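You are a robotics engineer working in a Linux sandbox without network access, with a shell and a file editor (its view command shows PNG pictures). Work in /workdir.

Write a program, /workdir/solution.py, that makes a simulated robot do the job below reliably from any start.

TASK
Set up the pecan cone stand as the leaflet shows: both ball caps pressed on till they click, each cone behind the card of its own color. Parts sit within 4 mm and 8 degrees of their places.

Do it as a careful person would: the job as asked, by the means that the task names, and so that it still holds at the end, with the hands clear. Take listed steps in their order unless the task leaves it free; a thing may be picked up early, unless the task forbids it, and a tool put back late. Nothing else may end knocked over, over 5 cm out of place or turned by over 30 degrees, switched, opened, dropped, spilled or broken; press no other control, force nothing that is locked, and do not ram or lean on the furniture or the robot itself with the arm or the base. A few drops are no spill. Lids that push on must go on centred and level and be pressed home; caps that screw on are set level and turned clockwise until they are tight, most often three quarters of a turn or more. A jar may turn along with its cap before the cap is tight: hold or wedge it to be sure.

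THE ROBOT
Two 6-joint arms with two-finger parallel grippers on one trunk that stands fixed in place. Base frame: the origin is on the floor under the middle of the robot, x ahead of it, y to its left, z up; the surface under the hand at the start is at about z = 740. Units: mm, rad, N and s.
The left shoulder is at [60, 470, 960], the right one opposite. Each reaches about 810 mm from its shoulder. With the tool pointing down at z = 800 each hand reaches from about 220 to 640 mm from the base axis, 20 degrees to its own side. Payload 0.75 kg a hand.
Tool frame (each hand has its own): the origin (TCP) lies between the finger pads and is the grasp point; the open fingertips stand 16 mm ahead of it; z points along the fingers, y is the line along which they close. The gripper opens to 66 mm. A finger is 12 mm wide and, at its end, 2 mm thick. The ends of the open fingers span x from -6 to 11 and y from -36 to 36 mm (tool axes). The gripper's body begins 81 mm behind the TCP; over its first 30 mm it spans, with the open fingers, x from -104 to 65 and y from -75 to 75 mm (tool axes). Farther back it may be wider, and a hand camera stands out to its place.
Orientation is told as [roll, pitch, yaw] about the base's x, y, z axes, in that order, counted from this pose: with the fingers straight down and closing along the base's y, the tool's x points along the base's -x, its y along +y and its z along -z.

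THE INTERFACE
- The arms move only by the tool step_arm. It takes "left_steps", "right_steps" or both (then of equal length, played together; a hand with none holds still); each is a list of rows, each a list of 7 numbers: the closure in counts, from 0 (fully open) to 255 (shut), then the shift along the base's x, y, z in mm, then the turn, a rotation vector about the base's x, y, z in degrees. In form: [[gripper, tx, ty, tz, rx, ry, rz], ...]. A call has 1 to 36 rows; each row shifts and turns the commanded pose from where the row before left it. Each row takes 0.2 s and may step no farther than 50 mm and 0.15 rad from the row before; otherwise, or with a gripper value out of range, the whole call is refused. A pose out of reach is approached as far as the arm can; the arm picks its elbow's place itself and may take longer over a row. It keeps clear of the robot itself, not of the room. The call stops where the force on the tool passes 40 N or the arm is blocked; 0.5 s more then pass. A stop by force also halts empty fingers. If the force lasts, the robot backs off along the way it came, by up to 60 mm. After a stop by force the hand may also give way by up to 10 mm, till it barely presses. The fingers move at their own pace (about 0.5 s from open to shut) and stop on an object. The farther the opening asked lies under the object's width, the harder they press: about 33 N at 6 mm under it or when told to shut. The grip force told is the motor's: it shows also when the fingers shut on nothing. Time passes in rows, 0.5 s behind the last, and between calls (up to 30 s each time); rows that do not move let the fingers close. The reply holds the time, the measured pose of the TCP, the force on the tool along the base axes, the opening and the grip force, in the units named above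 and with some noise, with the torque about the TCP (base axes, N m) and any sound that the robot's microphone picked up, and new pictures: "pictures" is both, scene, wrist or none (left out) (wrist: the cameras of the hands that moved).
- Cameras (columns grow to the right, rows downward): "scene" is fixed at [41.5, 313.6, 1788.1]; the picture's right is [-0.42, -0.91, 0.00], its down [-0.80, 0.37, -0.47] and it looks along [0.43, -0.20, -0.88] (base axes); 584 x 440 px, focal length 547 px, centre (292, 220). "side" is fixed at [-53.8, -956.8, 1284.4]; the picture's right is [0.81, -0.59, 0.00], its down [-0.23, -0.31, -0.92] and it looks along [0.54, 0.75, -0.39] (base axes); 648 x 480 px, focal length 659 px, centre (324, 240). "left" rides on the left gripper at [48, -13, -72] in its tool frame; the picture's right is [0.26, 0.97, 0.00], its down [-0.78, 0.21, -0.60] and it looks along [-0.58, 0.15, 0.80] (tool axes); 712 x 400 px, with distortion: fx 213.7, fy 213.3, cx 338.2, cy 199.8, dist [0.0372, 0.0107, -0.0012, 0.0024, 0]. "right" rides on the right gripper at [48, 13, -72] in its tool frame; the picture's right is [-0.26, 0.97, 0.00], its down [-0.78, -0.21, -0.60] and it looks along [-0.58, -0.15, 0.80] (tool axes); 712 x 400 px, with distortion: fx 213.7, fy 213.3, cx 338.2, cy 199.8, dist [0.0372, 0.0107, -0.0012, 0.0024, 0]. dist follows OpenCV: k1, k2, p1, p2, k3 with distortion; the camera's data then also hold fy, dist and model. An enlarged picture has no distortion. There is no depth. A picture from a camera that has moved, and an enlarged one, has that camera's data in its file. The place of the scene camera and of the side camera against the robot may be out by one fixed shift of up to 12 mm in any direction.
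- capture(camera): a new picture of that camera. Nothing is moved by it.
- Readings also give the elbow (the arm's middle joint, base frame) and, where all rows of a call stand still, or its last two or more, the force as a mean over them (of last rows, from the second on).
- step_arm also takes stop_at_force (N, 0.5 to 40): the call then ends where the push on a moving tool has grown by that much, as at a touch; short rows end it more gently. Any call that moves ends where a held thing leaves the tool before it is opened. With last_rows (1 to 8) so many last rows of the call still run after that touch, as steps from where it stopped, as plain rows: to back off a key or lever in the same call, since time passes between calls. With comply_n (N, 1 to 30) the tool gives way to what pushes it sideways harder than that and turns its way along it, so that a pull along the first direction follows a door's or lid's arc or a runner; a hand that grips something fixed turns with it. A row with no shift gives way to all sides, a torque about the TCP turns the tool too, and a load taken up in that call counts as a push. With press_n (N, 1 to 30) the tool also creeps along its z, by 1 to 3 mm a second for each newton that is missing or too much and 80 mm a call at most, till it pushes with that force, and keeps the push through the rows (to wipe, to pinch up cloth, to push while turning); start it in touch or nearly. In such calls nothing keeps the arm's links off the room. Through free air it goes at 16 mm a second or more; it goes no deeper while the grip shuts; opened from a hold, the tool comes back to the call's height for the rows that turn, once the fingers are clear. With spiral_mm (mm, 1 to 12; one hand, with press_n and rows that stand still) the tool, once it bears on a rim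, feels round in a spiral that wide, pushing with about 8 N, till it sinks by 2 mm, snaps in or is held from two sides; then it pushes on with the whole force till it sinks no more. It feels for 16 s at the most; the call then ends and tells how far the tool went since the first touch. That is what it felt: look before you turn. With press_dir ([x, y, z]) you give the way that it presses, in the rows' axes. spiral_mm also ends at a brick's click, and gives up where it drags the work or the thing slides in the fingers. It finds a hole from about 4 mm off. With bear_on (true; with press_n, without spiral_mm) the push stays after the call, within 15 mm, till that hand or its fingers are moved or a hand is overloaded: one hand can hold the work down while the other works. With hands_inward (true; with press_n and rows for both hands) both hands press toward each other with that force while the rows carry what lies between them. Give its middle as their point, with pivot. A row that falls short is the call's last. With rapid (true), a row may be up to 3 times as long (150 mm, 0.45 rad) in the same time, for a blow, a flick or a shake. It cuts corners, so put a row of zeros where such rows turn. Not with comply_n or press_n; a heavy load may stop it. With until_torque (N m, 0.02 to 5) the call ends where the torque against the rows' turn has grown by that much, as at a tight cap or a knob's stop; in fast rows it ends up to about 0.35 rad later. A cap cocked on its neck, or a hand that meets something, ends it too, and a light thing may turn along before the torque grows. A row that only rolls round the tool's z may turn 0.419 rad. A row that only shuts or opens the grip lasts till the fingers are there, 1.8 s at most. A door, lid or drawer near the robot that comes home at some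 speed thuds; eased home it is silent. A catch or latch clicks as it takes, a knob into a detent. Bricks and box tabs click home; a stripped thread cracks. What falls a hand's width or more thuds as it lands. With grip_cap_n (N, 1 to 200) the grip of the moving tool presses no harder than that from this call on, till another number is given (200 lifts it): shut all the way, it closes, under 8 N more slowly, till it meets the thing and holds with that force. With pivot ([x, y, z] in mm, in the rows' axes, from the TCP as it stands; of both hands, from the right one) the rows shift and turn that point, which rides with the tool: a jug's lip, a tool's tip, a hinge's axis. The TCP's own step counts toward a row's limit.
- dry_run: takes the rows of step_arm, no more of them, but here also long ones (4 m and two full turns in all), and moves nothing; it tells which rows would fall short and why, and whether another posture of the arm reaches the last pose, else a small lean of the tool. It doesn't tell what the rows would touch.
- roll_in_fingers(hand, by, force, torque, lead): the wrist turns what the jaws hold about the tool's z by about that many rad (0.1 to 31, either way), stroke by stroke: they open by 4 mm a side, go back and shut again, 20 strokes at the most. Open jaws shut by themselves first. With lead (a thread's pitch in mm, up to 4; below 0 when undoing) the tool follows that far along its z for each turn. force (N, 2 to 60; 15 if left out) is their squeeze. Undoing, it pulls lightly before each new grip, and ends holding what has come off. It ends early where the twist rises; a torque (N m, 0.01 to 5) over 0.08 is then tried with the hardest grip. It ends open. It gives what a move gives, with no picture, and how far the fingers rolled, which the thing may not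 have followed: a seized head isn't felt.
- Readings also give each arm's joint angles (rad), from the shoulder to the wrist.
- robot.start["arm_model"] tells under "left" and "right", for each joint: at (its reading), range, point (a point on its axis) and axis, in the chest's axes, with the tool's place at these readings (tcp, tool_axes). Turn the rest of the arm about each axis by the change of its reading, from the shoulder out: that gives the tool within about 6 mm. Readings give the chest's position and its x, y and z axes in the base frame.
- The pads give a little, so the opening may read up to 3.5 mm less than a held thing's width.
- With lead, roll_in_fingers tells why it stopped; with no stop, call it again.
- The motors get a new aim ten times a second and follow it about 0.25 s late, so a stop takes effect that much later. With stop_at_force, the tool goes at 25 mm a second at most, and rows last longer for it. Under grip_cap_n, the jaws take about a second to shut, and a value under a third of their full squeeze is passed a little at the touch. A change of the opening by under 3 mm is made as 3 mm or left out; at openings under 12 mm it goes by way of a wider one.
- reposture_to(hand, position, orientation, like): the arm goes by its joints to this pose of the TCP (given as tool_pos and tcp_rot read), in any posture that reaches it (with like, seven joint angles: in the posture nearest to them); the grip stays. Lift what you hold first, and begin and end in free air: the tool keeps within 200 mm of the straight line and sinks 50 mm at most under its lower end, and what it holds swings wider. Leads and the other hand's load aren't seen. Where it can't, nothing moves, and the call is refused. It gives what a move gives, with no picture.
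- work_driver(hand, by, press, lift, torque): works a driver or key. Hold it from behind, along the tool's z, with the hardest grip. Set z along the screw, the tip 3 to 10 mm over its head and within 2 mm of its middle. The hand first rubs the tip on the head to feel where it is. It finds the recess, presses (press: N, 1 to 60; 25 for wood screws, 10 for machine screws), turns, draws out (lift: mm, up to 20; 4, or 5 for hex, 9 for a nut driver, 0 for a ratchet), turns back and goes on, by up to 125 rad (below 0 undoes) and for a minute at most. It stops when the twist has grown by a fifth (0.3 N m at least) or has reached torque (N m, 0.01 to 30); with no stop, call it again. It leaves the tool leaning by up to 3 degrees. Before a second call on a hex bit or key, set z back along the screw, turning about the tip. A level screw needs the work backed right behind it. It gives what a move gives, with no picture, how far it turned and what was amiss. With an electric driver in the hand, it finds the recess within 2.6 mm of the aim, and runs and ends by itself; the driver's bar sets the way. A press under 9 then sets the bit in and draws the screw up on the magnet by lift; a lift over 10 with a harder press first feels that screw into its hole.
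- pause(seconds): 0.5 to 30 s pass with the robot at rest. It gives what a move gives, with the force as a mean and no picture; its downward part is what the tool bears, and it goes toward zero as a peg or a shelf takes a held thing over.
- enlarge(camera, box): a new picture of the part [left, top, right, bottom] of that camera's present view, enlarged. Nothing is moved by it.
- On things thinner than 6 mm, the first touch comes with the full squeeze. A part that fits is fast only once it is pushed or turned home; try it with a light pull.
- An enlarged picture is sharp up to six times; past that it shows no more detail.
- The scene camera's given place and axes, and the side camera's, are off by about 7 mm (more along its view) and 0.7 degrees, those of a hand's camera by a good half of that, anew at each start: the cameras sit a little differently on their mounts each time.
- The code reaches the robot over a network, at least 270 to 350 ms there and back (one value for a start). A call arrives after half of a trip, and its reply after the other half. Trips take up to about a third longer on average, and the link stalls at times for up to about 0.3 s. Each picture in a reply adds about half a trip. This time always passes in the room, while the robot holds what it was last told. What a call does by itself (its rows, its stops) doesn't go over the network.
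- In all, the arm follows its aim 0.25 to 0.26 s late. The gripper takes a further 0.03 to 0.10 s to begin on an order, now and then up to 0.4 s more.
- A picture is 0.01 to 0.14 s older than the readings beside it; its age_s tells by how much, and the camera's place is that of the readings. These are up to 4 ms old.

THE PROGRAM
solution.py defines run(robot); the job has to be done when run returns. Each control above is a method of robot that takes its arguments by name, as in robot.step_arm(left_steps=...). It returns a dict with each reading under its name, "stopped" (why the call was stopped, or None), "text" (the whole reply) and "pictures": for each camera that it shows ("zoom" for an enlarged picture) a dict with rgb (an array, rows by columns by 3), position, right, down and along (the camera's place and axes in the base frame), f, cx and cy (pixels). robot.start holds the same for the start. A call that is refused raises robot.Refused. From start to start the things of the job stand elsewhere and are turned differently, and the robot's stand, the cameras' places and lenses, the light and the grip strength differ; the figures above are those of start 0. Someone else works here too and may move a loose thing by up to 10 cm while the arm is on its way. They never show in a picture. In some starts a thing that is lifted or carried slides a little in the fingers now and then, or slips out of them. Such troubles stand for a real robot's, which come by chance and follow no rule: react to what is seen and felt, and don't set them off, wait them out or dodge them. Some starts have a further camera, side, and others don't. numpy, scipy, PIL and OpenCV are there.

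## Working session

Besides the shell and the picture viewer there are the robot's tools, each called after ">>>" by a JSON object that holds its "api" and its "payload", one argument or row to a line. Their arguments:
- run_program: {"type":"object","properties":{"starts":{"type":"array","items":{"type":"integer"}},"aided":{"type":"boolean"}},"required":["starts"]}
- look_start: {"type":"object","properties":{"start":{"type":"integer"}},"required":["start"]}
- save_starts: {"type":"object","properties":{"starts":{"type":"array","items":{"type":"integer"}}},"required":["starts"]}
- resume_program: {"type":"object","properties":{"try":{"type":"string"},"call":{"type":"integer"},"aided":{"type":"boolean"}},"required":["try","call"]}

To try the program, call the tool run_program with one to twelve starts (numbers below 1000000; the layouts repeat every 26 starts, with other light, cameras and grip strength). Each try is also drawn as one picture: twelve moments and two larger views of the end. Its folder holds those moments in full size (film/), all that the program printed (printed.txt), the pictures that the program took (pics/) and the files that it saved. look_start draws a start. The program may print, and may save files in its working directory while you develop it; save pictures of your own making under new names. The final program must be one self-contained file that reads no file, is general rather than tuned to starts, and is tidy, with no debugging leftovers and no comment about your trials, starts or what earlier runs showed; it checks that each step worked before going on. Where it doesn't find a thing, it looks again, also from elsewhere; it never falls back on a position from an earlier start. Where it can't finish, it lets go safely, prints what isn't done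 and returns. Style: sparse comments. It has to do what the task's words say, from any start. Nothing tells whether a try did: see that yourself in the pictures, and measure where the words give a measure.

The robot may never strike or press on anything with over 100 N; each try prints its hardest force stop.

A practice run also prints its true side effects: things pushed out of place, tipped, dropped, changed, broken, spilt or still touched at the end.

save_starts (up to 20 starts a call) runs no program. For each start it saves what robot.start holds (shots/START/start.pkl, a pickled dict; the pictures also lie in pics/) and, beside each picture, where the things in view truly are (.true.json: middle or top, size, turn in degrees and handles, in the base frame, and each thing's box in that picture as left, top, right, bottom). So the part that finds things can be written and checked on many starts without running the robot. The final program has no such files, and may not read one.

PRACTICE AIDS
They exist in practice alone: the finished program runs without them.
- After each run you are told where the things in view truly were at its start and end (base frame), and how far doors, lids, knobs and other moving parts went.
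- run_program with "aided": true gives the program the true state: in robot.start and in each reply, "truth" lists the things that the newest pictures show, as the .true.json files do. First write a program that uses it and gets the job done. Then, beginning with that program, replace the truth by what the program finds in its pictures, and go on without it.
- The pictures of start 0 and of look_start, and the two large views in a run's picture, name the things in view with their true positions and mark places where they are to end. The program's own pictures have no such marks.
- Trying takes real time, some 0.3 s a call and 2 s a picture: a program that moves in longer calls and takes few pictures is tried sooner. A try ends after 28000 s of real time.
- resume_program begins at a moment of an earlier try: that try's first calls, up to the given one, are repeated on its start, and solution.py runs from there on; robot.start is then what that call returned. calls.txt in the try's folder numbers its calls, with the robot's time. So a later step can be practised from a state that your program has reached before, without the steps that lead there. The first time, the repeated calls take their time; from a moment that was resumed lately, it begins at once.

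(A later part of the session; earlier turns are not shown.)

```bash
cd /workdir && cat src/g_motion.py src/h_plan.py
```

```text
# ---------------------------------------------------------------- getting about

CALIBRATION_VIEWS = (((420, -300, 960), 0, 0, 0), ((430, -250, 960), 90, 0, 0), ((430, -250, 960), -70, 0, 0),
                     ((450, -120, 960), -30, 30, 50), ((330, -120, 950), 50, 0, 0), ((400, -80, 950), 50, 35, 50),
                     ((300, -100, 950), 140, 20, 50), ((330, -330, 980), 20, 35, 30), ((400, -200, 960), 30, 30, 80),
                     ((380, -150, 980), -20, 15, 0), ((450, -200, 990), 110, 25, 20), ((350, -220, 970), 60, 40, 30))


def pointing(position, yaw=0.0, lean=0.0, toward=0.0):
    """A tool pose: fingers down, turned by yaw, then leaning toward a heading; in degrees."""
    return pose(rot(rz(rad(toward)) @ -Y * rad(lean)) @ rz(rad(yaw)) @ DOWN, position)


def grown_way(start, goal, clear):
    """A way through the joints' space, found by growing a tree of clear moves from either end; or None."""
    rng = np.random.default_rng(0)
    trees = [[start]], [[goal]]
    nearest = lambda tree, q: min(tree, key=lambda way: norm((way[-1] - q) * SWEEP))
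    for k in range(1200):
        toward = start + (goal - start) * rng.random(6) + rng.normal(size=6) * 0.45 - [0, 0.4, 0, 0, 0, 0]
        toward = np.clip(toward, LOW + 0.05, HIGH - 0.05)
        way = nearest(trees[k % 2], toward)
        q = way[-1] + (toward - way[-1]) * min(1, rng.uniform(30, 150) / norm((toward - way[-1]) * SWEEP))
        if clear(way[-1], q):
            trees[k % 2].append(way + [q])
            rest = nearest(trees[1 - k % 2], q)
            if clear(q, rest[-1]):
                way = (way + [q] + rest[::-1])[::-1 if k % 2 else 1]
                short = way[:1]
                while len(way) > 1:
                    way = way[next(i for i in range(len(way) - 1, 0, -1) if i == 1 or clear(way[0], way[i])):]
                    short.append(way[0])
                return short
    return None


class Cell(Scene):
    """The scene, with ways through it for the arms."""

    def __init__(self, robot):
        super().__init__(robot)
        self.table = body(0.0, 0.0, slices(((0, 1200), (-1200, 900), (600, TABLE))), pitch=5000)
        # the robot's own platform, and what lies to both sides of the work
        self.bounds = [body(margin, 0.0, slices(limits), pitch=5000) for margin, limits in (
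            (5.0, ((-300, 172), (-700, 700), (600, 835))), (-20.0, ((-300, 1200), (590, 900), (600, 2000))),
            (5.0, ((200, 1200), (-1200, -590), (600, 860))))]
        self.parks = {}

    def other(self, arm):
        return next(a for a in self.arms.values() if a is not arm)

    def room(self, arm, q, width, others, limit, load=None):
        """The least room, beyond their margins, between others and the arm at q with a load (shape and grip)."""
        T = arm.place(arm.ghosts, q, width)
        moving = arm.ghosts + ([Thing("load", T=T @ load[1], shape=load[0])] if load else [])
        apart = norm(np.array([m.middle for m in moving])[:, None] - [o.middle for o in others], axis=2)
        apart -= np.add.outer([m.shape.radius for m in moving], [o.shape.radius for o in others])
        for i, k in zip(*np.nonzero(apart < limit + 30)):
            margin = moving[i].margin + others[k].margin
            limit = min(limit, gap(moving[i], others[k], limit + margin) - margin)
        return limit

    def obstacles(self, *without):
        return [t for t in self.things if t not in without] + self.bounds + [self.table]

    def above(self, arm, q, height, inward=0):
        """The readings with the tool raised from where it is at q, and drawn in toward the shoulder."""
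        T = arm.place(arm.ghosts, q, arm.width)
        T[2, 3] = max(T[2, 3], height)
        toward = unit((shoulder(arm.side) - T[:3, 3]) * [1, 1, 0])
        ways = (arm.solve(pose(p=toward * d) @ T) for d in range(inward, inward + 200, 20))
        return next((way for way in ways if way is not None), q)

    def route(self, arm, goal, apart):
        """Joint readings to pass through on a clear way to goal, or None; there the arms are so far apart."""
        load = arm.held and (arm.held.shape, arm.grip)
        others = self.obstacles(arm.held) + self.other(arm).bodies
        room = lambda q, limit: self.room(arm, q, arm.width, others, limit, load)
        if self.room(arm, goal, arm.width, self.other(arm).bodies, apart, load) < apart:
            return None
        ends = [(q, room(q, 25)) for q in (arm.q, goal)]

        @cache
        def clear(a, b):
            a, b = np.array(a), np.array(b)
            length, gone = norm((b - a) * SWEEP), 0
            while gone < length:
                q = a + (b - a) * gone / length
                need = min(20, *(min(r - 2, 10) + 0.08 * norm((q - end) * SWEEP) for end, r in ends))
                spare = room(q, need + 40) - need
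                if spare < 0:
                    return False
                gone += spare + max(need, 5) * 0.7
            return True

        options = [[arm.q, goal]]
        for height in (830, 880, 930, 990, 1050, 1110):
            a, b = (self.above(arm, q, height) for q in (arm.q, goal))
            for inward in (0, 100, 200):
                via = [self.above(arm, q, height, inward) for q in (arm.q, goal)]
                options += [[arm.q, via[0], goal], [arm.q, via[1], goal], [arm.q, *via, goal], [arm.q, a, *via, b, goal]]
        for option in sorted(options, key=lambda o: norm(np.diff(o, axis=0) * SWEEP, axis=1).sum()):
            if all(clear(tuple(a), tuple(b)) for a, b in zip(option, option[1:])):
                return option
        return grown_way(arm.q, goal, lambda a, b: clear(tuple(a), tuple(b))) if apart < 10 else None

    def travel(self, arm, T, giving_way=True):
        """Takes the tool to T by a clear way; the other arm makes room if it has to."""
        if not arm.aim_known:
            arm.reset_aim()
        if norm(T[:3, 3] - arm.T[:3, 3]) > 80:
            arm.bias = np.zeros(6)
            arm.update()
        goal = arm.solve(T)
        if goal is None:
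            raise Trouble(f"out of the {arm.name} arm's reach")
        route = self.route(arm, goal, 30 if giving_way else 2)
        if route is None and giving_way:
            self.park(self.other(arm))
            route = self.route(arm, goal, 2)
        if route is None:
            raise Trouble(f"no clear way for the {arm.name} arm")
        arm.sweep(route)

    def park(self, arm):
        self.travel(arm, self.parks[arm.name], giving_way=False)

    def parking_places(self, arm):
        """Poses out of the way, those first that hide least of the table from the fixed cameras."""
        P = WORK_MIDDLE + np.c_[np.mgrid[-280:281:40, -480:481:40].reshape(2, -1).T, np.zeros(15 * 25)]
        places = []
        for heading in (-70, -40, -10, 20, 50) if arm.side > 0 else (-5, -25, -45):
            T = pointing(shoulder(arm.side) + rz(rad(heading)) @ [270, 0, 110], heading)
            arm.place(arm.ghosts, arm.solve(T), OPEN)
            hidden = sum((~in_sight(eye[:3, 3], P, arm.ghosts)).mean() * (1 if name == "scene" else 0.3)
                         for name, eye in self.fixed.items())
            places.append((hidden + 0.0002 * arm.side * heading, T))
        return [T for _, T in sorted(places, key=lambda place: place[0])]

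    def overview(self, camera):
        views = [self.snap(camera, round_about(np.array([500, y, TABLE]), (260, 200))) for y in (300, 20, -270)]
        for view in views:
            view.doubt = (12.0, 0.5)
        return views

    def survey(self):
        """Finds the kit, and calibrates the cameras and the arms on it."""
        places = {name: self.parking_places(arm) for name, arm in self.arms.items()}
        views = []
        for turn in (1, 0):
            self.parks = {name: some[0 if turn else -1] for name, some in places.items()}
            for name, arm in self.arms.items():
                self.travel(arm, self.parks[name])
            views += self.overview("scene")
            self.gather(views[-3:])
            if len(self.lost) < 4:
                break
        if len(self.lost) > 9:
            raise Trouble("the kit isn't to be seen")
        self.parks = {name: some[0] for name, some in places.items()}
        views = self.calibrate(views)
        self.find_edge(views)
        for thing in [t for t in self.things if t.on is None]:
            traces = [Trace(view, self.family(thing), self.things) for view in views]
            if max(quality([trace], thing) * (len(trace) > 10) for trace in traces) < 0.6 or support(traces) < 0.4:
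                self.lose(thing)
        self.gather(views)

    def look_about(self):
        """Searches the table for lost parts with the hands' cameras, first where such a part last was."""
        wanted = lambda: [group[0] for group in self.lost if group[0].kind != "leaflet"]
        spots = [np.array([x, y, TABLE]) for x in (340, 520, 700) for y in (-390, -130, 130, 390)]
        while wanted() and spots:
            spot = spots.pop(np.argmin([norm(spot - wanted()[0].middle) for spot in spots]))
            arm = self.arms["left" if spot[1] > 0 else "right"]
            ahead = unit((spot - shoulder(arm.side)) * [1, 1, 0])
            heading = deg(np.arctan2(ahead[1], ahead[0]))
            lean = np.clip((norm(spot - shoulder(arm.side)) - 420) / 10, 0, 30)
            with suppress(Trouble):
                self.travel(arm, pointing(spot - (40 + 5 * lean) * ahead + 240 * Z, heading, lean, heading))
                self.gather([self.snap(arm.name, round_about(spot, 150))], spot, (160, 190))

    def calibrate(self, views):
        fits = {name: Calibration(arm) for name, arm in self.arms.items()}
        freedoms = [*fits.values(), Freedom(self.things, sliding(15, 0.8), WORK_MIDDLE)]
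        freedoms += [self.freedom(thing, 5) for thing in self.things if thing.on is None]
        marks = [t for t in self.things if t.kind != "leaflet"]
        freedoms.append(Freedom(views, spread(9, 0.7), views[0].eye))
        traces = [Trace(view, marks) for view in views]
        doubt = refine(traces, freedoms, (5, 4, 3))
        for k, (name, arm) in enumerate(self.arms.items()):
            fit, own = fits[name], slice(k * len(ERRORS), (k + 1) * len(ERRORS))
            for (x, y, z), yaw, lean, toward in CALIBRATION_VIEWS:
                if len(fit.readings) == 8:
                    break
                try:
                    self.travel(arm, pointing((x, y if arm.side > 0 else 80 - y, z), arm.side * yaw, lean, arm.side * toward))
                except Trouble:
                    continue
                view = self.snap(name, apply(self.lens(name).T, [(-100, -93, 100), (110, 30, 100)]))
                J, expected = fit.slopes(arm.q), view.T
                S = J @ doubt[own, own] @ J.T + spread(2.5, 0.5) ** 2 + spread((12, 12, 0), 0) ** 2 * (not fit.readings)
                free = Freedom([view] + view.screens, 1.3 * np.linalg.cholesky(S), view.eye)
                search([Trace(view, marks)], free, 1500)
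                trace = Trace(view, marks)
                refine([trace], [free], (5, 4, 3, 2))
                if support([trace]) > 0.55:
                    eye = expected[:3, 3]
                    freedoms.append(Freedom([view], spread(0.4, 0.08), eye, untwist(view.T @ inv(expected), eye)))
                    fit.readings[view] = arm.q
                    traces.append(trace)
                    doubt = refine(traces, freedoms, (3, 2))
            self.park(arm)
            if len(fit.readings) < 5:
                raise Trouble(f"the {name} arm couldn't be calibrated")
        for camera in self.fixed.keys() - {"scene"}:
            some = [Trace(view, marks) for view in self.overview(camera)]
            free = Freedom([trace.view for trace in some], spread(10, 0.7), self.fixed[camera][:3, 3])
            search(some, free, 1500)
            refine(some, [free], (5, 4, 3, 2))
            if support(some) > 0.6:
                freedoms.append(free)
                traces += some
        views = [trace.view for trace in traces]
        refine([Trace(view, marks) for view in views], freedoms, (3, 2, 2))
        self.fixed = {view.camera: view.T for view in views if view.camera in self.fixed}
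        return views


# ---------------------------------------------------------------- holds

def pinch(point, closing, approach):
    R = np.column_stack([np.cross(closing, approach), closing, approach])
    return pose(R, point - R @ TIP)


class Grips:
    """The ways to hold a kind of thing, as tool poses in its frame; turns leave the thing looking the same."""

    def __init__(self, kind, closing, width, opening, rise, points, leans, turns=1, past=0.0, force=200):
        self.closing, self.width, self.opening, self.rise, self.force = closing, width, opening, rise, force
        self.turns = np.array([at(yaw=2 * np.pi * k / turns) for k in range(turns)])
        hand, thing = arm_bodies(1)[2], Thing(kind)
        poses, costs = [], []
        for point, cost in points:
            for lean in rad(leans):
                approach = rot(closing * lean) @ -Z
                lift = 5 * abs(np.sin(lean)) * (point[2] < 5)
                for sense in (1, -1):
                    hand.T = pinch(np.array(point) + past * approach + lift * Z, sense * closing, approach)
                    if gap(hand, thing, 10) > 6:
                        poses.append(hand.T)
                        costs.append(cost + 0.6 * lean ** 2)
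        self.poses, self.costs = np.array(poses), np.array(costs)


def both_ways(most, step):
    return np.arange(-most, most + 1, step)


LIFTS = {
    "board": Grips("board", X, 10, 22, 50, [((0, 5, 66), 0), ((0, 25, 88), 0.3), ((0, -20, 66), 0.3)], both_ways(50, 10)),
    "shelf": Grips("shelf", Y, 54, 66, 30, [((0, 0, 2.5), 0)], both_ways(40, 10), turns=2),
    "cap": Grips("cap", Y, 23.6, 36, 35, [((0, 0, 10.9), 0)], range(0, 51, 10), turns=24, past=4),
    "cone": Grips("cone", Y, 41, 58, 40, [((0, 0, 95), 0)], range(20, 111, 10), turns=24, past=5, force=12),
    "post": Grips("post", Y, 18, 32, 40, [((0, 0, 60), 0)], range(0, 91, 10), turns=24, past=5),
    "sign": Grips("sign", Y, 16, 34, 35, [((x, 0, 26), abs(x) / 40) for x in (-50, -25, 0, 25, 50)], both_ways(60, 15)),
    "card": Grips("card", Y, 2, 14, 25, [((0, 0, 34), 0)], both_ways(30, 10))}
LIFTS["sign"].turns = LIFTS["shelf"].turns
SLIDES = {
    "base": Grips("base", X, 10.4, 17.5, 35, [((u, v, 9), abs(v) / 200) for u in (-122.8, 122.8) for v in (-36, 0, 62)],
                  both_ways(45, 15)),
    "sign": Grips("sign", Y, 16, 40, 35, [((x, 0, 24), abs(x) / 200) for x in (-112, -70, 70, 112)], both_ways(60, 15))}


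def strain(arm, T):
    """How near to their limits tool poses bring the joints; infinite beyond them."""
    q = inverse(arm.side, T) - arm.errors[:6]
    spare = np.minimum(q - LOW, HIGH - q)
    return np.where(spare.min(-1) > 0.04, 6 * (np.maximum(0.4 - spare, 0) ** 2).sum(-1), np.inf)


class Stances:
    """What it costs an arm to hold a thing at each of many poses, by grip and turn; room is checked on demand."""

    def __init__(self, cell, arm, thing, poses, grips, rise, extra=0.0):
        self.cell, self.arm, self.thing, self.poses, self.grips, self.rise = cell, arm, thing, np.array(poses), grips, rise
        self.holds = grips.turns[None] @ grips.poses[:, None]
        tools = self.poses[0] @ self.holds
        fit = (abs(tools[..., 2, 1]) < 0.3) & (tools[..., 2, 2] < 0.2)
        crooked = 6 * tools[fit][:, 2, 1] ** 2
        tools = self.poses[:, None] @ self.holds[fit]
        self.cost = np.full((len(poses),) + fit.shape, np.inf)
        self.cost[:, fit] = (strain(arm, tools) + strain(arm, raised(tools, rise + 8))) / 2 + crooked
        self.cost += np.reshape(extra, (-1, 1, 1)) + grips.costs[:, None] / 2
        self.best, self.checked = self.cost.min(2), set()

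    def hold(self, p, g):
        return self.holds[g, self.cost[p, g].argmin()]

    def confirm(self, p, g):
        """Whether the best turn for this pose and grip is known to have room; else its cost is put right."""
        key = p, g, self.cost[p, g].argmin()
        if key in self.checked:
            return True
        self.checked.add(key)
        self.cost[key] += self.cell.crowding(self.arm, self.thing, self.poses[p] @ self.holds[key[1:]], self.grips, self.rise)
        self.best[p, g] = self.cost[p, g].min()
        return False


def resting(x, y, yaw, level=TABLE):
    """Many poses on a level."""
    T = np.zeros(np.shape(x) + (4, 4)) + at(z=level)
    T[..., 0, 0], T[..., 0, 1], T[..., 0, 3] = np.cos(yaw), -np.sin(yaw), x
    T[..., 1, 0], T[..., 1, 1], T[..., 1, 3] = np.sin(yaw), np.cos(yaw), y
    return T


def footprint(thing, poses):
    """For many poses of a thing, points that cover what it takes up of the table."""
    P = np.vstack(thing.shape.corners)
    outline = P[ConvexHull(apply(poses[0], P)[:, :2]).vertices]
    rim = np.vstack([np.linspace(a, b, int(norm(b - a) / 14) + 1, endpoint=False)
                     for a, b in zip(outline, np.roll(outline, 1, 0))])
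    P = np.vstack([rim[::k] * share + outline.mean(0) * (1 - share) for k, share in ((1, 1), (2, 0.7), (3, 0.4), (9, 0.1))])
    return P @ poses[:, :2, :3].transpose(0, 2, 1) + poses[:, None, :2, 3]


def floor_room(prints, things):
    """The least distance on the table between each footprint and the things."""
    free = np.ones((600, 400), np.uint8)
    cells = lambda P: np.round((P + [0, 900]) / 3).astype(np.int32)
    for thing in things:
        for corners in thing.shape.corners:
            cv2.fillConvexPoly(free, cv2.convexHull(cells(apply(thing.T, corners)[:, :2])), 0)
    cell = np.clip(cells(prints), 0, [399, 599])
    return 3 * np.minimum(cv2.distanceTransform(free, cv2.DIST_L2, 5), 99)[cell[..., 1], cell[..., 0]].min(-1)


# ---------------------------------------------------------------- plans

class Planner(Cell):
    """Works out which arm takes a thing how, and where it goes next."""

    def crowding(self, arm, thing, tool, grips, rise):
        """What the lack of room for the open hand costs, at a tool pose and above it."""
        others, room = self.obstacles(thing)[:-1], 12.0
        for height in (0, rise / 2, rise):
            q = arm.solve(raised(tool, height))
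            if q is None:
                return np.inf
            room = self.room(arm, q, grips.opening, others, room)
            if room < (-2.5 if thing is arm.held else 0) or any(gap(part, self.table, 20) < part.margin for part in arm.ghosts[2:4]):
                return np.inf
        return (1 - room / 12) ** 2

    def stances(self, thing, poses, rise=0.0, extra=0.0):
        grips = LIFTS[thing.kind]
        return [Stances(self, arm, thing, poses, grips, max(rise, grips.rise), extra) for arm in self.arms.values()]

    def direct(self, starts, ends):
        """The cheapest carry by one arm: cost, arm, hold, and the pose of the thing at its end."""
        for _ in range(3000):
            costs = np.array([a.best[0] + b.best for a, b in zip(starts, ends)])
            k, p, g = np.unravel_index(costs.argmin(), costs.shape)
            if costs[k, p, g] == np.inf:
                break
            if starts[k].confirm(0, g) and ends[k].confirm(p, g):
                return costs[k, p, g], starts[k].arm, starts[k].hold(0, g), ends[k].poses[p]
        return np.inf, None, None, None

    def by_table(self, starts, stops, ends):
        """The cheapest carry to a stop from which another carry leads to the end; given like a direct one."""
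        for _ in range(3000):
            first, second = (np.hstack([a.best[0] + b.best for a, b in zip(some, stops)]) for some in (starts, ends))
            costs = first.min(1) + second.min(1)
            p = costs.argmin()
            if costs[p] == np.inf:
                break
            (k, g), (j, h) = (divmod(leg[p].argmin(), leg.shape[1] // 2) for leg in (first, second))
            if starts[k].confirm(0, g) and ends[j].confirm(0, h) and stops[k].confirm(p, g) and stops[j].confirm(p, h):
                return costs[p], starts[k].arm, starts[k].hold(0, g), stops[k].poses[p]
        return np.inf, None, None, None

    def by_hand(self, thing, starts, ends):
        """The cheapest way from hand to hand: cost, giver, its hold, the pose of the thing, and the taker's hold."""
        x, y, z, yaw = np.mgrid[290:400:50, -140:61:100, 1010:1071:60, 0:360:30].reshape(4, -1)
        poses = resting(x, y, rad(yaw))
        poses[:, 2, 3] = z
        grips = copy(LIFTS[thing.kind])
        grips.turns = grips.turns[:1]
        air = [Stances(self, arm, thing, poses, grips, 10) for arm in self.arms.values()]
        costs = np.array([(starts[k].best[0] + air[k].best)[:, :, None] + (ends[1 - k].best[0] + air[1 - k].best)[:, None]
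                          for k in (0, 1)])
        tips = grips.poses[:, :3, :3] @ TIP + grips.poses[:, :3, 3]
        costs[..., norm(tips[:, None] - tips, axis=2) < 40] = np.inf
        for _ in range(1500):
            k, p, g, h = np.unravel_index(costs.argmin(), costs.shape)
            if costs[k, p, g, h] == np.inf:
                break
            for some, index, part in ((starts[k], g, costs[k, :, g]), (ends[1 - k], h, costs[k, :, :, h])):
                before = some.best[0, index]
                if not some.confirm(0, index):
                    part += some.best[0, index] - before
                    break
            else:
                giver, taker = air[k].arm, air[1 - k].arm
                q, other = giver.solve(poses[p] @ grips.poses[g]), taker.solve(poses[p] @ grips.poses[h])
                if q is not None and other is not None:
                    giver.place(giver.ghosts, q, grips.opening)
                    if min(gap(a, b, 15) for a in giver.ghosts[:3] for b in self.hand_at(taker, other, grips.opening)) < 15:
                        costs[:, :, g, h] = np.inf
                    elif min(self.room(taker, other, grips.opening, giver.ghosts + self.obstacles(thing), 5),
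                             self.room(giver, q, grips.opening, self.obstacles(thing), 5, (thing.shape, inv(grips.poses[g])))) >= 5:
                        return costs[k, p, g, h], giver, starts[k].hold(0, g), poses[p], (grips.poses[g], grips.poses[h])
                costs[k, p, g, h] = np.inf
        return np.inf, None, None, None, None

    def hand_at(self, arm, q, width):
        arm.place(arm.ghosts, q, width)
        return arm.ghosts[:3]

    def stops(self, thing, keep_clear=()):
        poses, extra = self.free_spots(thing, keep_clear)
        return self.stances(thing, poses, extra=extra)

    def free_spots(self, thing, keep_clear=()):
        """Poses in which a thing can be laid down on the table, or a shelf on the other one, and what each costs."""
        rest, period = thing.rests[0]
        x, y, yaw = np.mgrid[int(self.edge):660:18, -440:441:22, 0:period:15].reshape(3, -1)
        poses = resting(x, y, rad(yaw)) @ rest
        prints = footprint(thing, poses)
        room = floor_room(prints, self.obstacles(*self.family(thing))[:-1] + list(keep_clear))
        extra = np.where(room > 14, (np.maximum(45 - room, 0) / 30) ** 2, np.inf)
        extra += np.where(prints[..., 0].min(1) > self.edge + 6, 0, np.inf)
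        extra += norm(poses[:, :2, 3] - thing.T[:2, 3], axis=1) / 1500
        for other in self.all("shelf") * (thing.kind == "shelf"):
            if other is not thing and self.family(other) == [other] and other.on is None:
                # set off to one side, so that the fingers can't catch both
                tops = np.array([other.T @ at(y=y, z=10) for y in (-11, 11)])
                clear = floor_room(footprint(thing, tops), keep_clear) > 10
                poses, extra = np.vstack([poses, tops]), np.r_[extra, np.where(clear, -1.0, np.inf)]
        pick = np.argsort(extra)[:min(np.isfinite(extra).sum(), 2500)]
        if not len(pick):
            raise Trouble(f"there is no room to lay the {thing} down")
        return poses[pick], extra[pick]

    def way_over_table(self, thing, worth, movable=()):
        """Poses through which a thing can be slid to where worth, a cost of poses, is least."""
        here = np.r_[thing.T[:2, 3], yaw_of(thing.T)]
        steps = np.mgrid[-24:5, -16:17, 0:36]
        nodes = steps.reshape(3, -1).T * [15, 15, rad(10)] + here
        poses = resting(*nodes.T)
        start = np.flatnonzero(~steps.any(0).ravel())[0]
        prints = footprint(thing, poses)
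        room = floor_room(prints, self.obstacles(thing, *movable)[:-1])
        toll = 1 + (np.maximum(28 - room, 0) / 8) ** 2
        for other in movable:
            toll += {"shelf": 0.3, "cap": 1.0}.get(other.kind, 4.0) * (floor_room(prints, [other]) < 14)
        free = np.flatnonzero((room >= min(9, room[start] - 1)) & (nodes[:, 0] >= min(self.edge + 60, here[0])))
        tools = poses[free, None] @ SLIDES[thing.kind].poses
        holdable = np.zeros((len(nodes), 2 * tools.shape[1]), bool)
        holdable[free] = np.hstack([np.isfinite(strain(arm, tools)) for arm in self.arms.values()])
        links = []
        for step in np.delete(np.mgrid[-1:2, -1:2, -1:2].reshape(3, -1).T, 13, 0):
            ahead = np.ravel_multi_index((np.array(np.unravel_index(free, steps.shape[1:])).T + step).T, steps.shape[1:],
                                         mode=("clip", "clip", "wrap"))
            ok = (holdable[free] & holdable[ahead]).any(1) & (ahead != free)
            links.append(np.c_[free, ahead, 0.02 * norm(step) * (toll[free] + toll[ahead]) / 2][ok])
        a, b, length = np.vstack(links).T
        graph = csr_array((length, (a.astype(np.int32), b.astype(np.int32))), shape=(len(nodes),) * 2)
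        costs, before = dijkstra(graph, indices=start, return_predecessors=True)
        reached = np.isfinite(costs)
        costs[reached] += worth(poses[reached]) + 0.15 * toll[reached]
        costs[start] -= 0.3
        way = [costs.argmin()]
        if costs[way[0]] == np.inf:
            return None
        while way[0] != start:
            way.insert(0, before[way[0]])
        return poses[way]
```

```bash
cd /workdir && cat src/i_skill.py src/j_job.py
```

```text
# ---------------------------------------------------------------- handling

def surroundings(thing, margin):
    P = apply(thing.T, np.vstack(thing.shape.corners))
    return np.array(slices(np.c_[P.min(0) - margin, P.max(0) + margin]))


class Handler(Planner):
    """Takes things up, passes them on, slides them and lays them down."""

    def sight(self, cameras, P, focus):
        for thing, sure in zip(focus, self.look(cameras, P, focus)):
            if sure < 0.45:
                raise Trouble(f"the {thing} isn't to be seen where it should be")

    def line_up(self, arm, target, points, tolerance, look=None):
        """Brings points that ride with the tool over their places; look, on the way, puts the target right."""
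        for attempt in range(6):
            arm.descend(target(), (0.7, 0.45, 0.33)[min(attempt, 2)])
            miss = arm.miss(target(), points)
            if look and attempt == 0:
                look()
            elif norm(miss[:, :2], axis=1).max() < tolerance * (1 + 0.2 * attempt) and abs(miss[:, 2]).max() < 1.5:
                return

    def grasp(self, arm, thing, hold, grips, opening=None):
        arm.set_fingers(opening or grips.opening)
        above = lambda: raised(thing.T @ hold, grips.rise)
        self.travel(arm, above())
        close = self.snap(arm.name, np.vstack([round_about(apply(thing.T @ hold, TIP), 65), surroundings(thing, 25)]))
        sure, = self.fit([close], {thing: 5})
        for moved in self.review([close] + [self.snap(camera, round_about(thing.middle, 210)) for camera in self.fixed], thing):
            raise Trouble(f"the {moved} isn't where it was")
        if sure < 0.45:
            raise Trouble(f"the {thing} isn't to be seen where it should be")
        self.line_up(arm, above, [TIP], 1.0)
        arm.move(thing.T @ hold, speed=8)
        self.shut_on(arm, thing, hold, grips)

    def shut_on(self, arm, thing, hold, grips):
        slip = untwist(inv(arm.T) @ thing.T @ hold, TIP) * [1, 0, 1, 0, 1, 0]
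        arm.set_fingers(0, grips.force)
        if not -4.5 < arm.width - grips.width < 3:
            raise Trouble(f"the fingers missed the {thing}")
        arm.least_width = 0.7 * arm.width - 0.2
        arm.hold(thing, twist(slip, TIP) @ inv(hold))

    def take(self, arm, thing, hold):
        grips = LIFTS[thing.kind]
        self.grasp(arm, thing, hold, grips)
        arm.move(raised(arm.T, 13), speed=4)
        arm.move(raised(arm.T, grips.rise - 10), speed=10)

    def let_go(self, arm, grips):
        arm.held = None
        arm.set_fingers(grips.opening)
        arm.move(raised(arm.T, grips.rise), speed=10)

    def best_stance(self, arm, poses, rise, extra=0.0):
        """Of these poses for the held thing and of the turns that leave it looking the same, takes the handiest."""
        grips = copy(LIFTS[arm.held.kind])
        grips.poses, grips.costs = inv(arm.grip)[None], np.zeros(1)
        stances = Stances(self, arm, arm.held, poses, grips, max(rise, grips.rise), extra)
        while stances.best.min() < np.inf:
            p = stances.best.argmin()
            if stances.confirm(p, 0):
                arm.hold(arm.held, inv(stances.hold(p, 0)))
                return poses[p]
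        raise Trouble(f"the {arm.held} sits awkwardly in the fingers")

    def watch_held(self, arm, P, others=(), play=3):
        self.sight([arm.name, *self.fixed], P, {arm.held: play, **{t: play for t in others}})

    def lay(self, arm, T):
        thing = arm.held
        self.best_stance(arm, [T], 0)
        tool = lambda height: raised(T, height) @ inv(arm.grip)
        self.travel(arm, tool(25))
        P = surroundings(Thing(thing.kind, T=T), 35)
        self.watch_held(arm, P)
        self.line_up(arm, lambda: tool(12), [TIP], 2.0)
        arm.move(tool(-2), speed=4)
        thing.T, thing.on = T, None
        for under in self.all(thing.kind):
            if norm(T[:3, 3] - raised(under.T, 10)[:3, 3]) < 15 and T[2, 3] > under.T[2, 3] + 5:
                thing.sit(under, inv(under.T) @ raised(at(*T[:2, 3], TABLE, yaw_of(T)), 10), sliding(1.5, 0.8))
        self.let_go(arm, LIFTS[thing.kind])
        self.sight([arm.name], P, {thing: 5})

    def set_aside(self, arm):
        poses, extra = self.free_spots(arm.held)
        self.lay(arm, self.best_stance(arm, poses, 0, extra))

    def back_off(self, arm):
        """Gets a hand clear of what it was working on; it keeps what it has lifted."""
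        thing = arm.held
        if arm.has_dropped:
            self.lose(thing)
            arm.held = None
        elif thing and thing.kind in SLIDES and thing.T[2, 3] < TABLE + 4:
            thing.T, thing.on, arm.held = at(*thing.T[:2, 3], TABLE, yaw_of(thing.T)), None, None
        if arm.closure == 255 and not arm.held:
            arm.set_fingers(arm.width + 8)
        if arm.T[2, 3] < 1000:
            arm.sweep([arm.q, self.above(arm, arm.q, arm.T[2, 3] + 45)], speed=8)

    def recover(self):
        """Gets both hands out of the way, and looks where everything is."""
        arms = sorted(self.arms.values(), key=lambda arm: arm.held is not None)
        for arm in arms:
            self.back_off(arm)
        for arm in arms + arms[:1]:
            with suppress(Trouble):
                self.park(arm)
        views = [view for camera in self.fixed for view in self.overview(camera)]
        self.review(views)
        self.gather(views)
        self.look_about()

    def hand_over(self, giver, T, holds):
        """Takes the held thing to T, where the other hand takes it over."""
        thing, taker, grips = giver.held, self.other(giver), LIFTS[giver.held.kind]
        given, taken = holds
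        turn = min(grips.turns, key=lambda turn: norm(turn @ inv(giver.grip) - given))
        giver.hold(thing, giver.grip @ inv(turn))
        self.travel(giver, T @ inv(giver.grip))
        taker.set_fingers(grips.opening)
        before = lambda: backed(thing.T @ taken, 45)
        self.travel(taker, before(), giving_way=False)
        P = round_about(thing.middle, 130)
        self.sight([taker.name, giver.name], P, {thing: 3})
        self.line_up(taker, before, [TIP], 1.5)
        taker.move(thing.T @ taken, speed=8)
        self.shut_on(taker, thing, taken, grips)
        giver.held = None
        giver.set_fingers(grips.opening)
        giver.move(backed(giver.T, 60), speed=12)
        self.park(giver)

    def slide(self, thing, way):
        """Slides a thing along as much of the way as one hold allows."""
        grips = SLIDES[thing.kind]
        options = [Stances(self, arm, thing, way, grips, grips.rise) for arm in self.arms.values()]
        while True:
            costs = np.array([stances.best for stances in options])
            lasting = np.isfinite(costs.cumsum(1))
            gains = np.where(lasting, 1 - 0.25 * np.minimum(costs, 3), 0).sum(1)
            k, g = np.unravel_index(gains.argmax(), gains.shape)
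            count = lasting[k, :, g].sum()
            if count < 2:
                raise Trouble(f"there is no hold to slide the {thing} by")
            if all(options[k].confirm(p, g) for p in range(count)):
                break
        arm = options[k].arm
        self.grasp(arm, thing, grips.poses[g], grips)
        lead = np.zeros(6)
        for first in range(1, count, 3):
            part = way[first:min(first + 3, count)]
            arm.move(*(twist(lead, T[:3, 3]) @ T @ inv(arm.grip) for T in part), speed=8)
            self.set_level(arm, thing)
            lead = np.clip(0.5 * lead + 0.7 * untwist(part[-1] @ inv(thing.T), thing.T[:3, 3]), -LEAD, LEAD)
        arm.move(arm.T)
        arm.held, thing.on = None, None
        self.let_go(arm, grips)
        self.sight([arm.name, "scene"], surroundings(thing, 20), {thing: 5})

    def set_level(self, arm, thing):
        """Looks where a thing has got to that is held but lies on the table."""
        thing.T, thing.on, arm.held = at(*thing.T[:2, 3], TABLE, yaw_of(thing.T)), None, None
        self.sight([arm.name, "scene"], surroundings(thing, 20), {thing: 10})
        arm.hold(thing, inv(arm.T) @ thing.T)

    def swing(self, thing):
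        """Turns a thing that lies too far across the arms' way to be held, by shutting the fingers on it askew."""
        grips = SLIDES[thing.kind]
        for skew in rad([15, -15, 25, -25, 35, -35]):
            swung = np.array([twist(np.r_[0, 0, 0, skew * Z], apply(thing.T @ hold, TIP)) @ thing.T for hold in grips.poses])
            room = floor_room(footprint(thing, swung), self.obstacles(thing)[:-1])
            for arm in self.arms.values():
                costs = strain(arm, swung @ grips.poses) + grips.costs
                for g in np.argsort(costs):
                    tool = swung[g] @ grips.poses[g]
                    if costs[g] < 2 and room[g] > 10 and self.crowding(arm, thing, tool, grips, grips.rise) < np.inf:
                        self.grasp(arm, thing, inv(thing.T) @ tool, grips, OPEN)
                        arm.hold(thing, inv(grips.poses[g]))
                        self.set_level(arm, thing)
                        thing.on = None
                        return self.let_go(arm, grips)
        raise Trouble(f"the {thing} is out of reach")


LEAD = np.array([7, 7, 0, 0, 0, rad(5)])


# ---------------------------------------------------------------- the job

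# for each kind: how deep it goes onto or into its place, how well it has to be lined up, and its play when there
FITS = {"board": (10, 0.8, spread((0.4, 0.5, 0.3), (0.2, 0.6, 0.3))),
        "shelf": (22, 1.0, spread((0.8, 0.5, 0.4), (0.3, 0.2, 0.3))),
        "cap": (12, 0.9, spread((0.8, 0.6, 1.0), 0.1)),
        "cone": (73, 1.0, spread((0.8, 0.8, 1.0), (2.0, 2.0, 0.1))),
        "post": (12, 0.9, spread((0.8, 0.6, 0.5), (0.6, 0.6, 0.1))),
        "sign": (14, 1.0, spread((1.2, 0.8, 0.5), (1.0, 0.2, 0.4))),
        "card": (10, 0.8, spread((0.4, 0.4, 0.7), (2.5, 0.5, 0.5)))}
# the cones leave no room for the hand right above a card, so it goes in leaning forward
CARD_LEAN = rad(11.5)


class Place:
    """Where a part belongs: on a point of one or two parts that are put up before it."""

    def __init__(self, name, kind, paint, *bearers):
        self.name, self.kind, self.paint, self.bearers, self.thing = name, kind, paint, bearers, None
        self.seat = at(*np.mean([apply(place.seat, point) for place, point in bearers], 0)) if bearers else np.eye(4)

    def goal(self):
        points = [apply(place.thing.T, point) for place, point in self.bearers]
        along = points[1] - points[0] if len(points) == 2 else self.bearers[0][0].thing.T[:3, 0]
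        return at(*np.mean(points, 0), np.arctan2(along[1], along[0]))

    def entry(self):
        return self.goal() @ pose(rx(CARD_LEAN)) if self.kind == "card" else self.goal()

    def holds(self, thing, slack=1.0):
        """Whether a thing sits well in this place."""
        off = apply(inv(self.goal()), [thing.middle])[0] - thing.shape.middle
        ends = thing.shape.box_half * [1, 1, 0] * np.array([[1], [-1]]) * (thing.shape.box_half > 25)
        high = abs(apply(thing.T, ends)[:, 2] - self.goal()[2, 3]).max()
        leaning = deg(tilt_of(thing.T)) - 2.5 * (self.kind == "card")
        return norm(off) < 3.2 * slack and high < 2.8 * slack and (leaning < 5 * slack or self.kind == "cap")


def leaflet_steps():
    """The base, and the places in the order of the leaflet."""
    base, ends = Place("base", "base", None), (("left", -END), ("right", END))
    rows = [(paint, COLOURS[paint]) for paint in ("blue", "green", "red")]
    boards = [Place(f"{end} end board", "board", None, (base, (u, 14, 6))) for end, u in ends]
    on_boards = lambda name, kind, point: [Place(f"{end} {name}", kind, None, (board, point))
                                           for (end, _), board in zip(ends, boards)]
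    front = Place("front shelf", "shelf", None, *((board, (0, -36, 82)) for board in boards))
    back = Place("back shelf", "shelf", None, *((board, (0, 36, 110)) for board in boards))
    caps, posts = on_boards("ball cap", "cap", (0, -36, 92)), on_boards("sign post", "post", (0, 36, 120))
    cones = lambda row, shelf: [Place(f"{paint} {row} cone", "cone", paint, (shelf, (u, 0, -63))) for paint, u in rows]
    sign = Place("sign", "sign", None, *((post, (0, 0, 71)) for post in posts))
    cards = [Place(f"{paint} card", "card", paint, (base, (u, -72, 6))) for paint, u in rows]
    return base, [*boards, front, back, *caps, *cones("back", back), *posts, sign, *cones("front", front), *cards]


class Job(Handler):
    def __init__(self, robot):
        super().__init__(robot)
        self.ground, self.places = leaflet_steps()
        self.troubles = 0

    @property
    def base(self):
        return self.ground.thing

    def loose(self, kind, paint):
        """The parts that aren't put up yet and have nothing lying on them."""
        return [t for t in self.things if t.kind == kind and paint in (None, t.paint)
                and all(t is not place.thing for place in self.places) and self.family(t) == [t]]

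    def site_cost(self, poses):
        """How hard it would be to put the stand up with its base at each of the poses."""
        rack = self.all("rack")[0]
        near = min(self.arms.values(), key=lambda arm: norm(shoulder(arm.side) - rack.middle))
        overhang = self.edge - footprint(self.base, poses)[..., 0].min(1)
        costs = np.where((overhang < 55) & (poses[:, 0, 3] < 480), np.maximum(overhang, 0) / 60, np.inf)
        for place in self.places:
            if place.kind in ("board", "card", "shelf", "sign") and np.isfinite(costs).any():
                arm, grips, ok = near if place.kind in ("board", "card") else self.other(near), LIFTS[place.kind], costs < 9
                costs[ok] += Stances(self, arm, None, poses[ok] @ place.seat, grips, grips.rise).best.min(1)
                costs[~ok] = np.inf
        return costs

    def bring_base(self):
        """Does the next move that gets the base to where both arms can work on it; tells whether it is there."""
        self.empty_hands()
        if not self.all("base") or not self.all("rack"):
            raise Trouble("the base or the rack of parts isn't to be found")
        self.ground.thing = self.all("base")[0]
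        movable = [t for t in self.things if t.kind in ("shelf", "cap", "cone")]
        way = self.way_over_table(self.base, self.site_cost, movable)
        if way is None:
            raise Trouble("there is no way to get the base within reach")
        if len(way) == 1:
            return True
        prints = footprint(self.base, way[1:])
        blocking = [t for t in movable if floor_room(prints, [t]).min() < 10]
        if not blocking:
            self.slide(self.base, way)
            return False
        plans = []
        for thing in [self.family(t)[-1] for t in blocking]:
            place = next(p for p in self.places if p.kind == thing.kind and p.paint in (None, thing.paint))
            stops = self.stops(thing, [Thing("base", T=T) for T in way])
            plans.append((*self.by_table(self.stances(thing, [thing.T]), stops, self.stances(thing, [way[-1] @ place.seat])), thing))
        cost, arm, hold, stop, thing = min(plans, key=lambda plan: plan[0])
        if cost == np.inf:
            raise Trouble(f"the {thing} can't be got out of the way of the base")
        self.take(arm, thing, hold)
        self.lay(arm, stop)
        return False

    def fill(self, place):
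        """Does the next move that gets a part to its place; tells whether it is there."""
        if self.base not in self.things:
            raise Trouble("the stand isn't to be found")
        for arm in self.arms.values():
            if arm.held and (arm.held.kind == "card" or self.troubles % 2):
                return self.put_up(arm, place)
        self.empty_hands()
        rise = FITS[place.kind][0] + 8
        options = [(t, self.stances(t, [t.T]), self.stances(t, [place.entry()], rise))
                   for t in self.loose(place.kind, place.paint)]
        if not options:
            raise Trouble(f"there is no part for the {place.name}")
        cost, arm, hold, _, thing = min(((*self.direct(starts, ends), t) for t, starts, ends in options), key=lambda p: p[0])
        if cost < np.inf:
            self.take(arm, thing, hold)
            return self.put_up(arm, place)
        for thing, starts, ends in options:
            cost, arm, hold, meeting, holds = self.by_hand(thing, starts, ends)
            if cost < np.inf:
                self.take(arm, thing, hold)
                self.hand_over(arm, meeting, holds)
                return self.put_up(self.other(arm), place)
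        for thing, starts, ends in options:
            cost, arm, hold, stop = self.by_table(starts, self.stops(thing), ends)
            if cost < np.inf:
                self.take(arm, thing, hold)
                self.lay(arm, stop)
                return False
        if place.kind not in SLIDES:
            raise Trouble(f"the {thing} can't be got to its place")
        worth = lambda poses: 3 * np.min([some.best.min(1) for some in self.stances(thing, poses)], 0)
        way = self.way_over_table(thing, worth)
        if way is None or len(way) == 1:
            self.swing(thing)
        else:
            self.slide(thing, way)
        return False

    def put_up(self, arm, place):
        thing, (depth, tolerance, play) = arm.held, FITS[place.kind]
        self.best_stance(arm, [place.entry()], depth + 8)
        tool = lambda height: raised(place.entry(), height) @ inv(arm.grip)
        self.travel(arm, tool(depth + 15))
        P = surroundings(Thing(thing.kind, T=raised(place.goal(), depth / 2)), 30)
        self.watch_held(arm, P, [self.base])
        if place.kind == "cone":
            depth = 25
            arm.move(tool(depth + 20), speed=8)
        half = thing.shape.box_half * 0.9 * (thing.shape.box_half > 25) * [1, 1, 0]
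        ends = lambda: apply(arm.grip, [half, -half])
        look = lambda: self.watch_held(arm, P, [self.base], 2)
        for attempt in range(18):
            self.line_up(arm, lambda: tool(depth + 3), ends(), tolerance, look if attempt % 3 == 0 else None)
            arm.move(tool(depth - (4.5 if place.kind == "card" else 6)), speed=2.5)
            if arm.miss(tool(depth), ends())[:, 2].min() > 2.2 and self.seat(arm, place, look):
                break
            arm.move(raised(arm.T, 3 + max(arm.miss(tool(depth + 3), ends())[:, 2].max(), 3)), speed=4)
        else:
            raise Trouble(f"the {thing} doesn't go in")
        snapped = place.kind != "cap" or self.press_home(arm)
        thing.sit(self.base, place.seat, play, (0, 0, FITS[place.kind][0]))
        if place.kind == "cap":
            thing.T = place.goal()
        self.let_go(arm, LIFTS[thing.kind])
        if not snapped:
            self.press_cap(arm, place)
        self.sight([arm.name, *self.fixed], P, {thing: 3})
        if place.holds(thing):
            place.thing = thing
        return place.thing is not None

    def seat(self, arm, place, look):
        """Takes a part that has entered its place all the way down; tells whether it got there."""
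        thing, goal = arm.held, place.goal()
        if place.kind == "cone":
            arm.move(raised(goal, 1) @ inv(arm.grip), speed=5)
            return True
        if place.kind == "card":
            goal = goal @ pose(rx(CARD_LEAN / 2))
            arm.hold(thing, arm.grip @ twist(np.r_[0, 0, 0, -CARD_LEAN / 2, 0, 0], thing.pivot))
        arm.move(raised(goal, -2) @ inv(arm.grip), speed=5)
        if place.kind == "cap":
            return thing.T[2, 3] < goal[2, 3] + 5
        for force in (4, 7, 11):
            arm.push(force, force, force, 0, 0)
            if thing.T[2, 3] < goal[2, 3] + 1:
                break
        look()
        return place.holds(thing, 1.3)

    def press_home(self, arm):
        """Bears down harder and harder till a cap snaps on, or the fingers slide; tells whether it snapped."""
        lowest = arm.T[2, 3] - 4.5
        for force in (9, 13, 16, 19, 22, 25, 28):
            if arm.snapped or arm.T[2, 3] < lowest:
                break
            arm.push(force, force, force)
        snapped = arm.snapped
        arm.push(0, 0)
        return snapped

    def press_cap(self, arm, place):
        """Presses a cap that sits on its peg with the tips of the fingers."""
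        arm.set_fingers(7)
        tool = lambda height: pose(arm.T[:3, :3], apply(place.goal(), (0, 0, 23 + height)) - arm.T[:3, :3] @ TIP)
        self.line_up(arm, lambda: tool(6), [TIP], 1.0)
        arm.move(tool(-1), speed=2.5)
        snapped = self.press_home(arm)
        arm.move(raised(arm.T, 25), speed=10)
        if not snapped:
            raise Trouble(f"the {place.name} doesn't click")

    def empty_hands(self):
        for arm in self.arms.values():
            if arm.held:
                self.set_aside(arm)

    def persist(self, move, *arguments):
        """Repeats a move, recovering from what goes wrong, till it tells that its step is done."""
        self.troubles, upset = 0, False
        for _ in range(20):
            try:
                if upset:
                    self.recover()
                upset = False
                if move(*arguments):
                    return
            except (Trouble, self.robot.Refused) as trouble:
                print(f"{trouble}; looking again")
                self.troubles, upset = self.troubles + 1, True
                if self.troubles > 8:
                    raise
        raise Trouble("many moves led nowhere")

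    def assemble(self):
        self.survey()
        self.look_about()
        self.persist(self.bring_base)
        for place in self.places:
            self.persist(self.fill, place)
        for arm in self.arms.values():
            self.park(arm)
```

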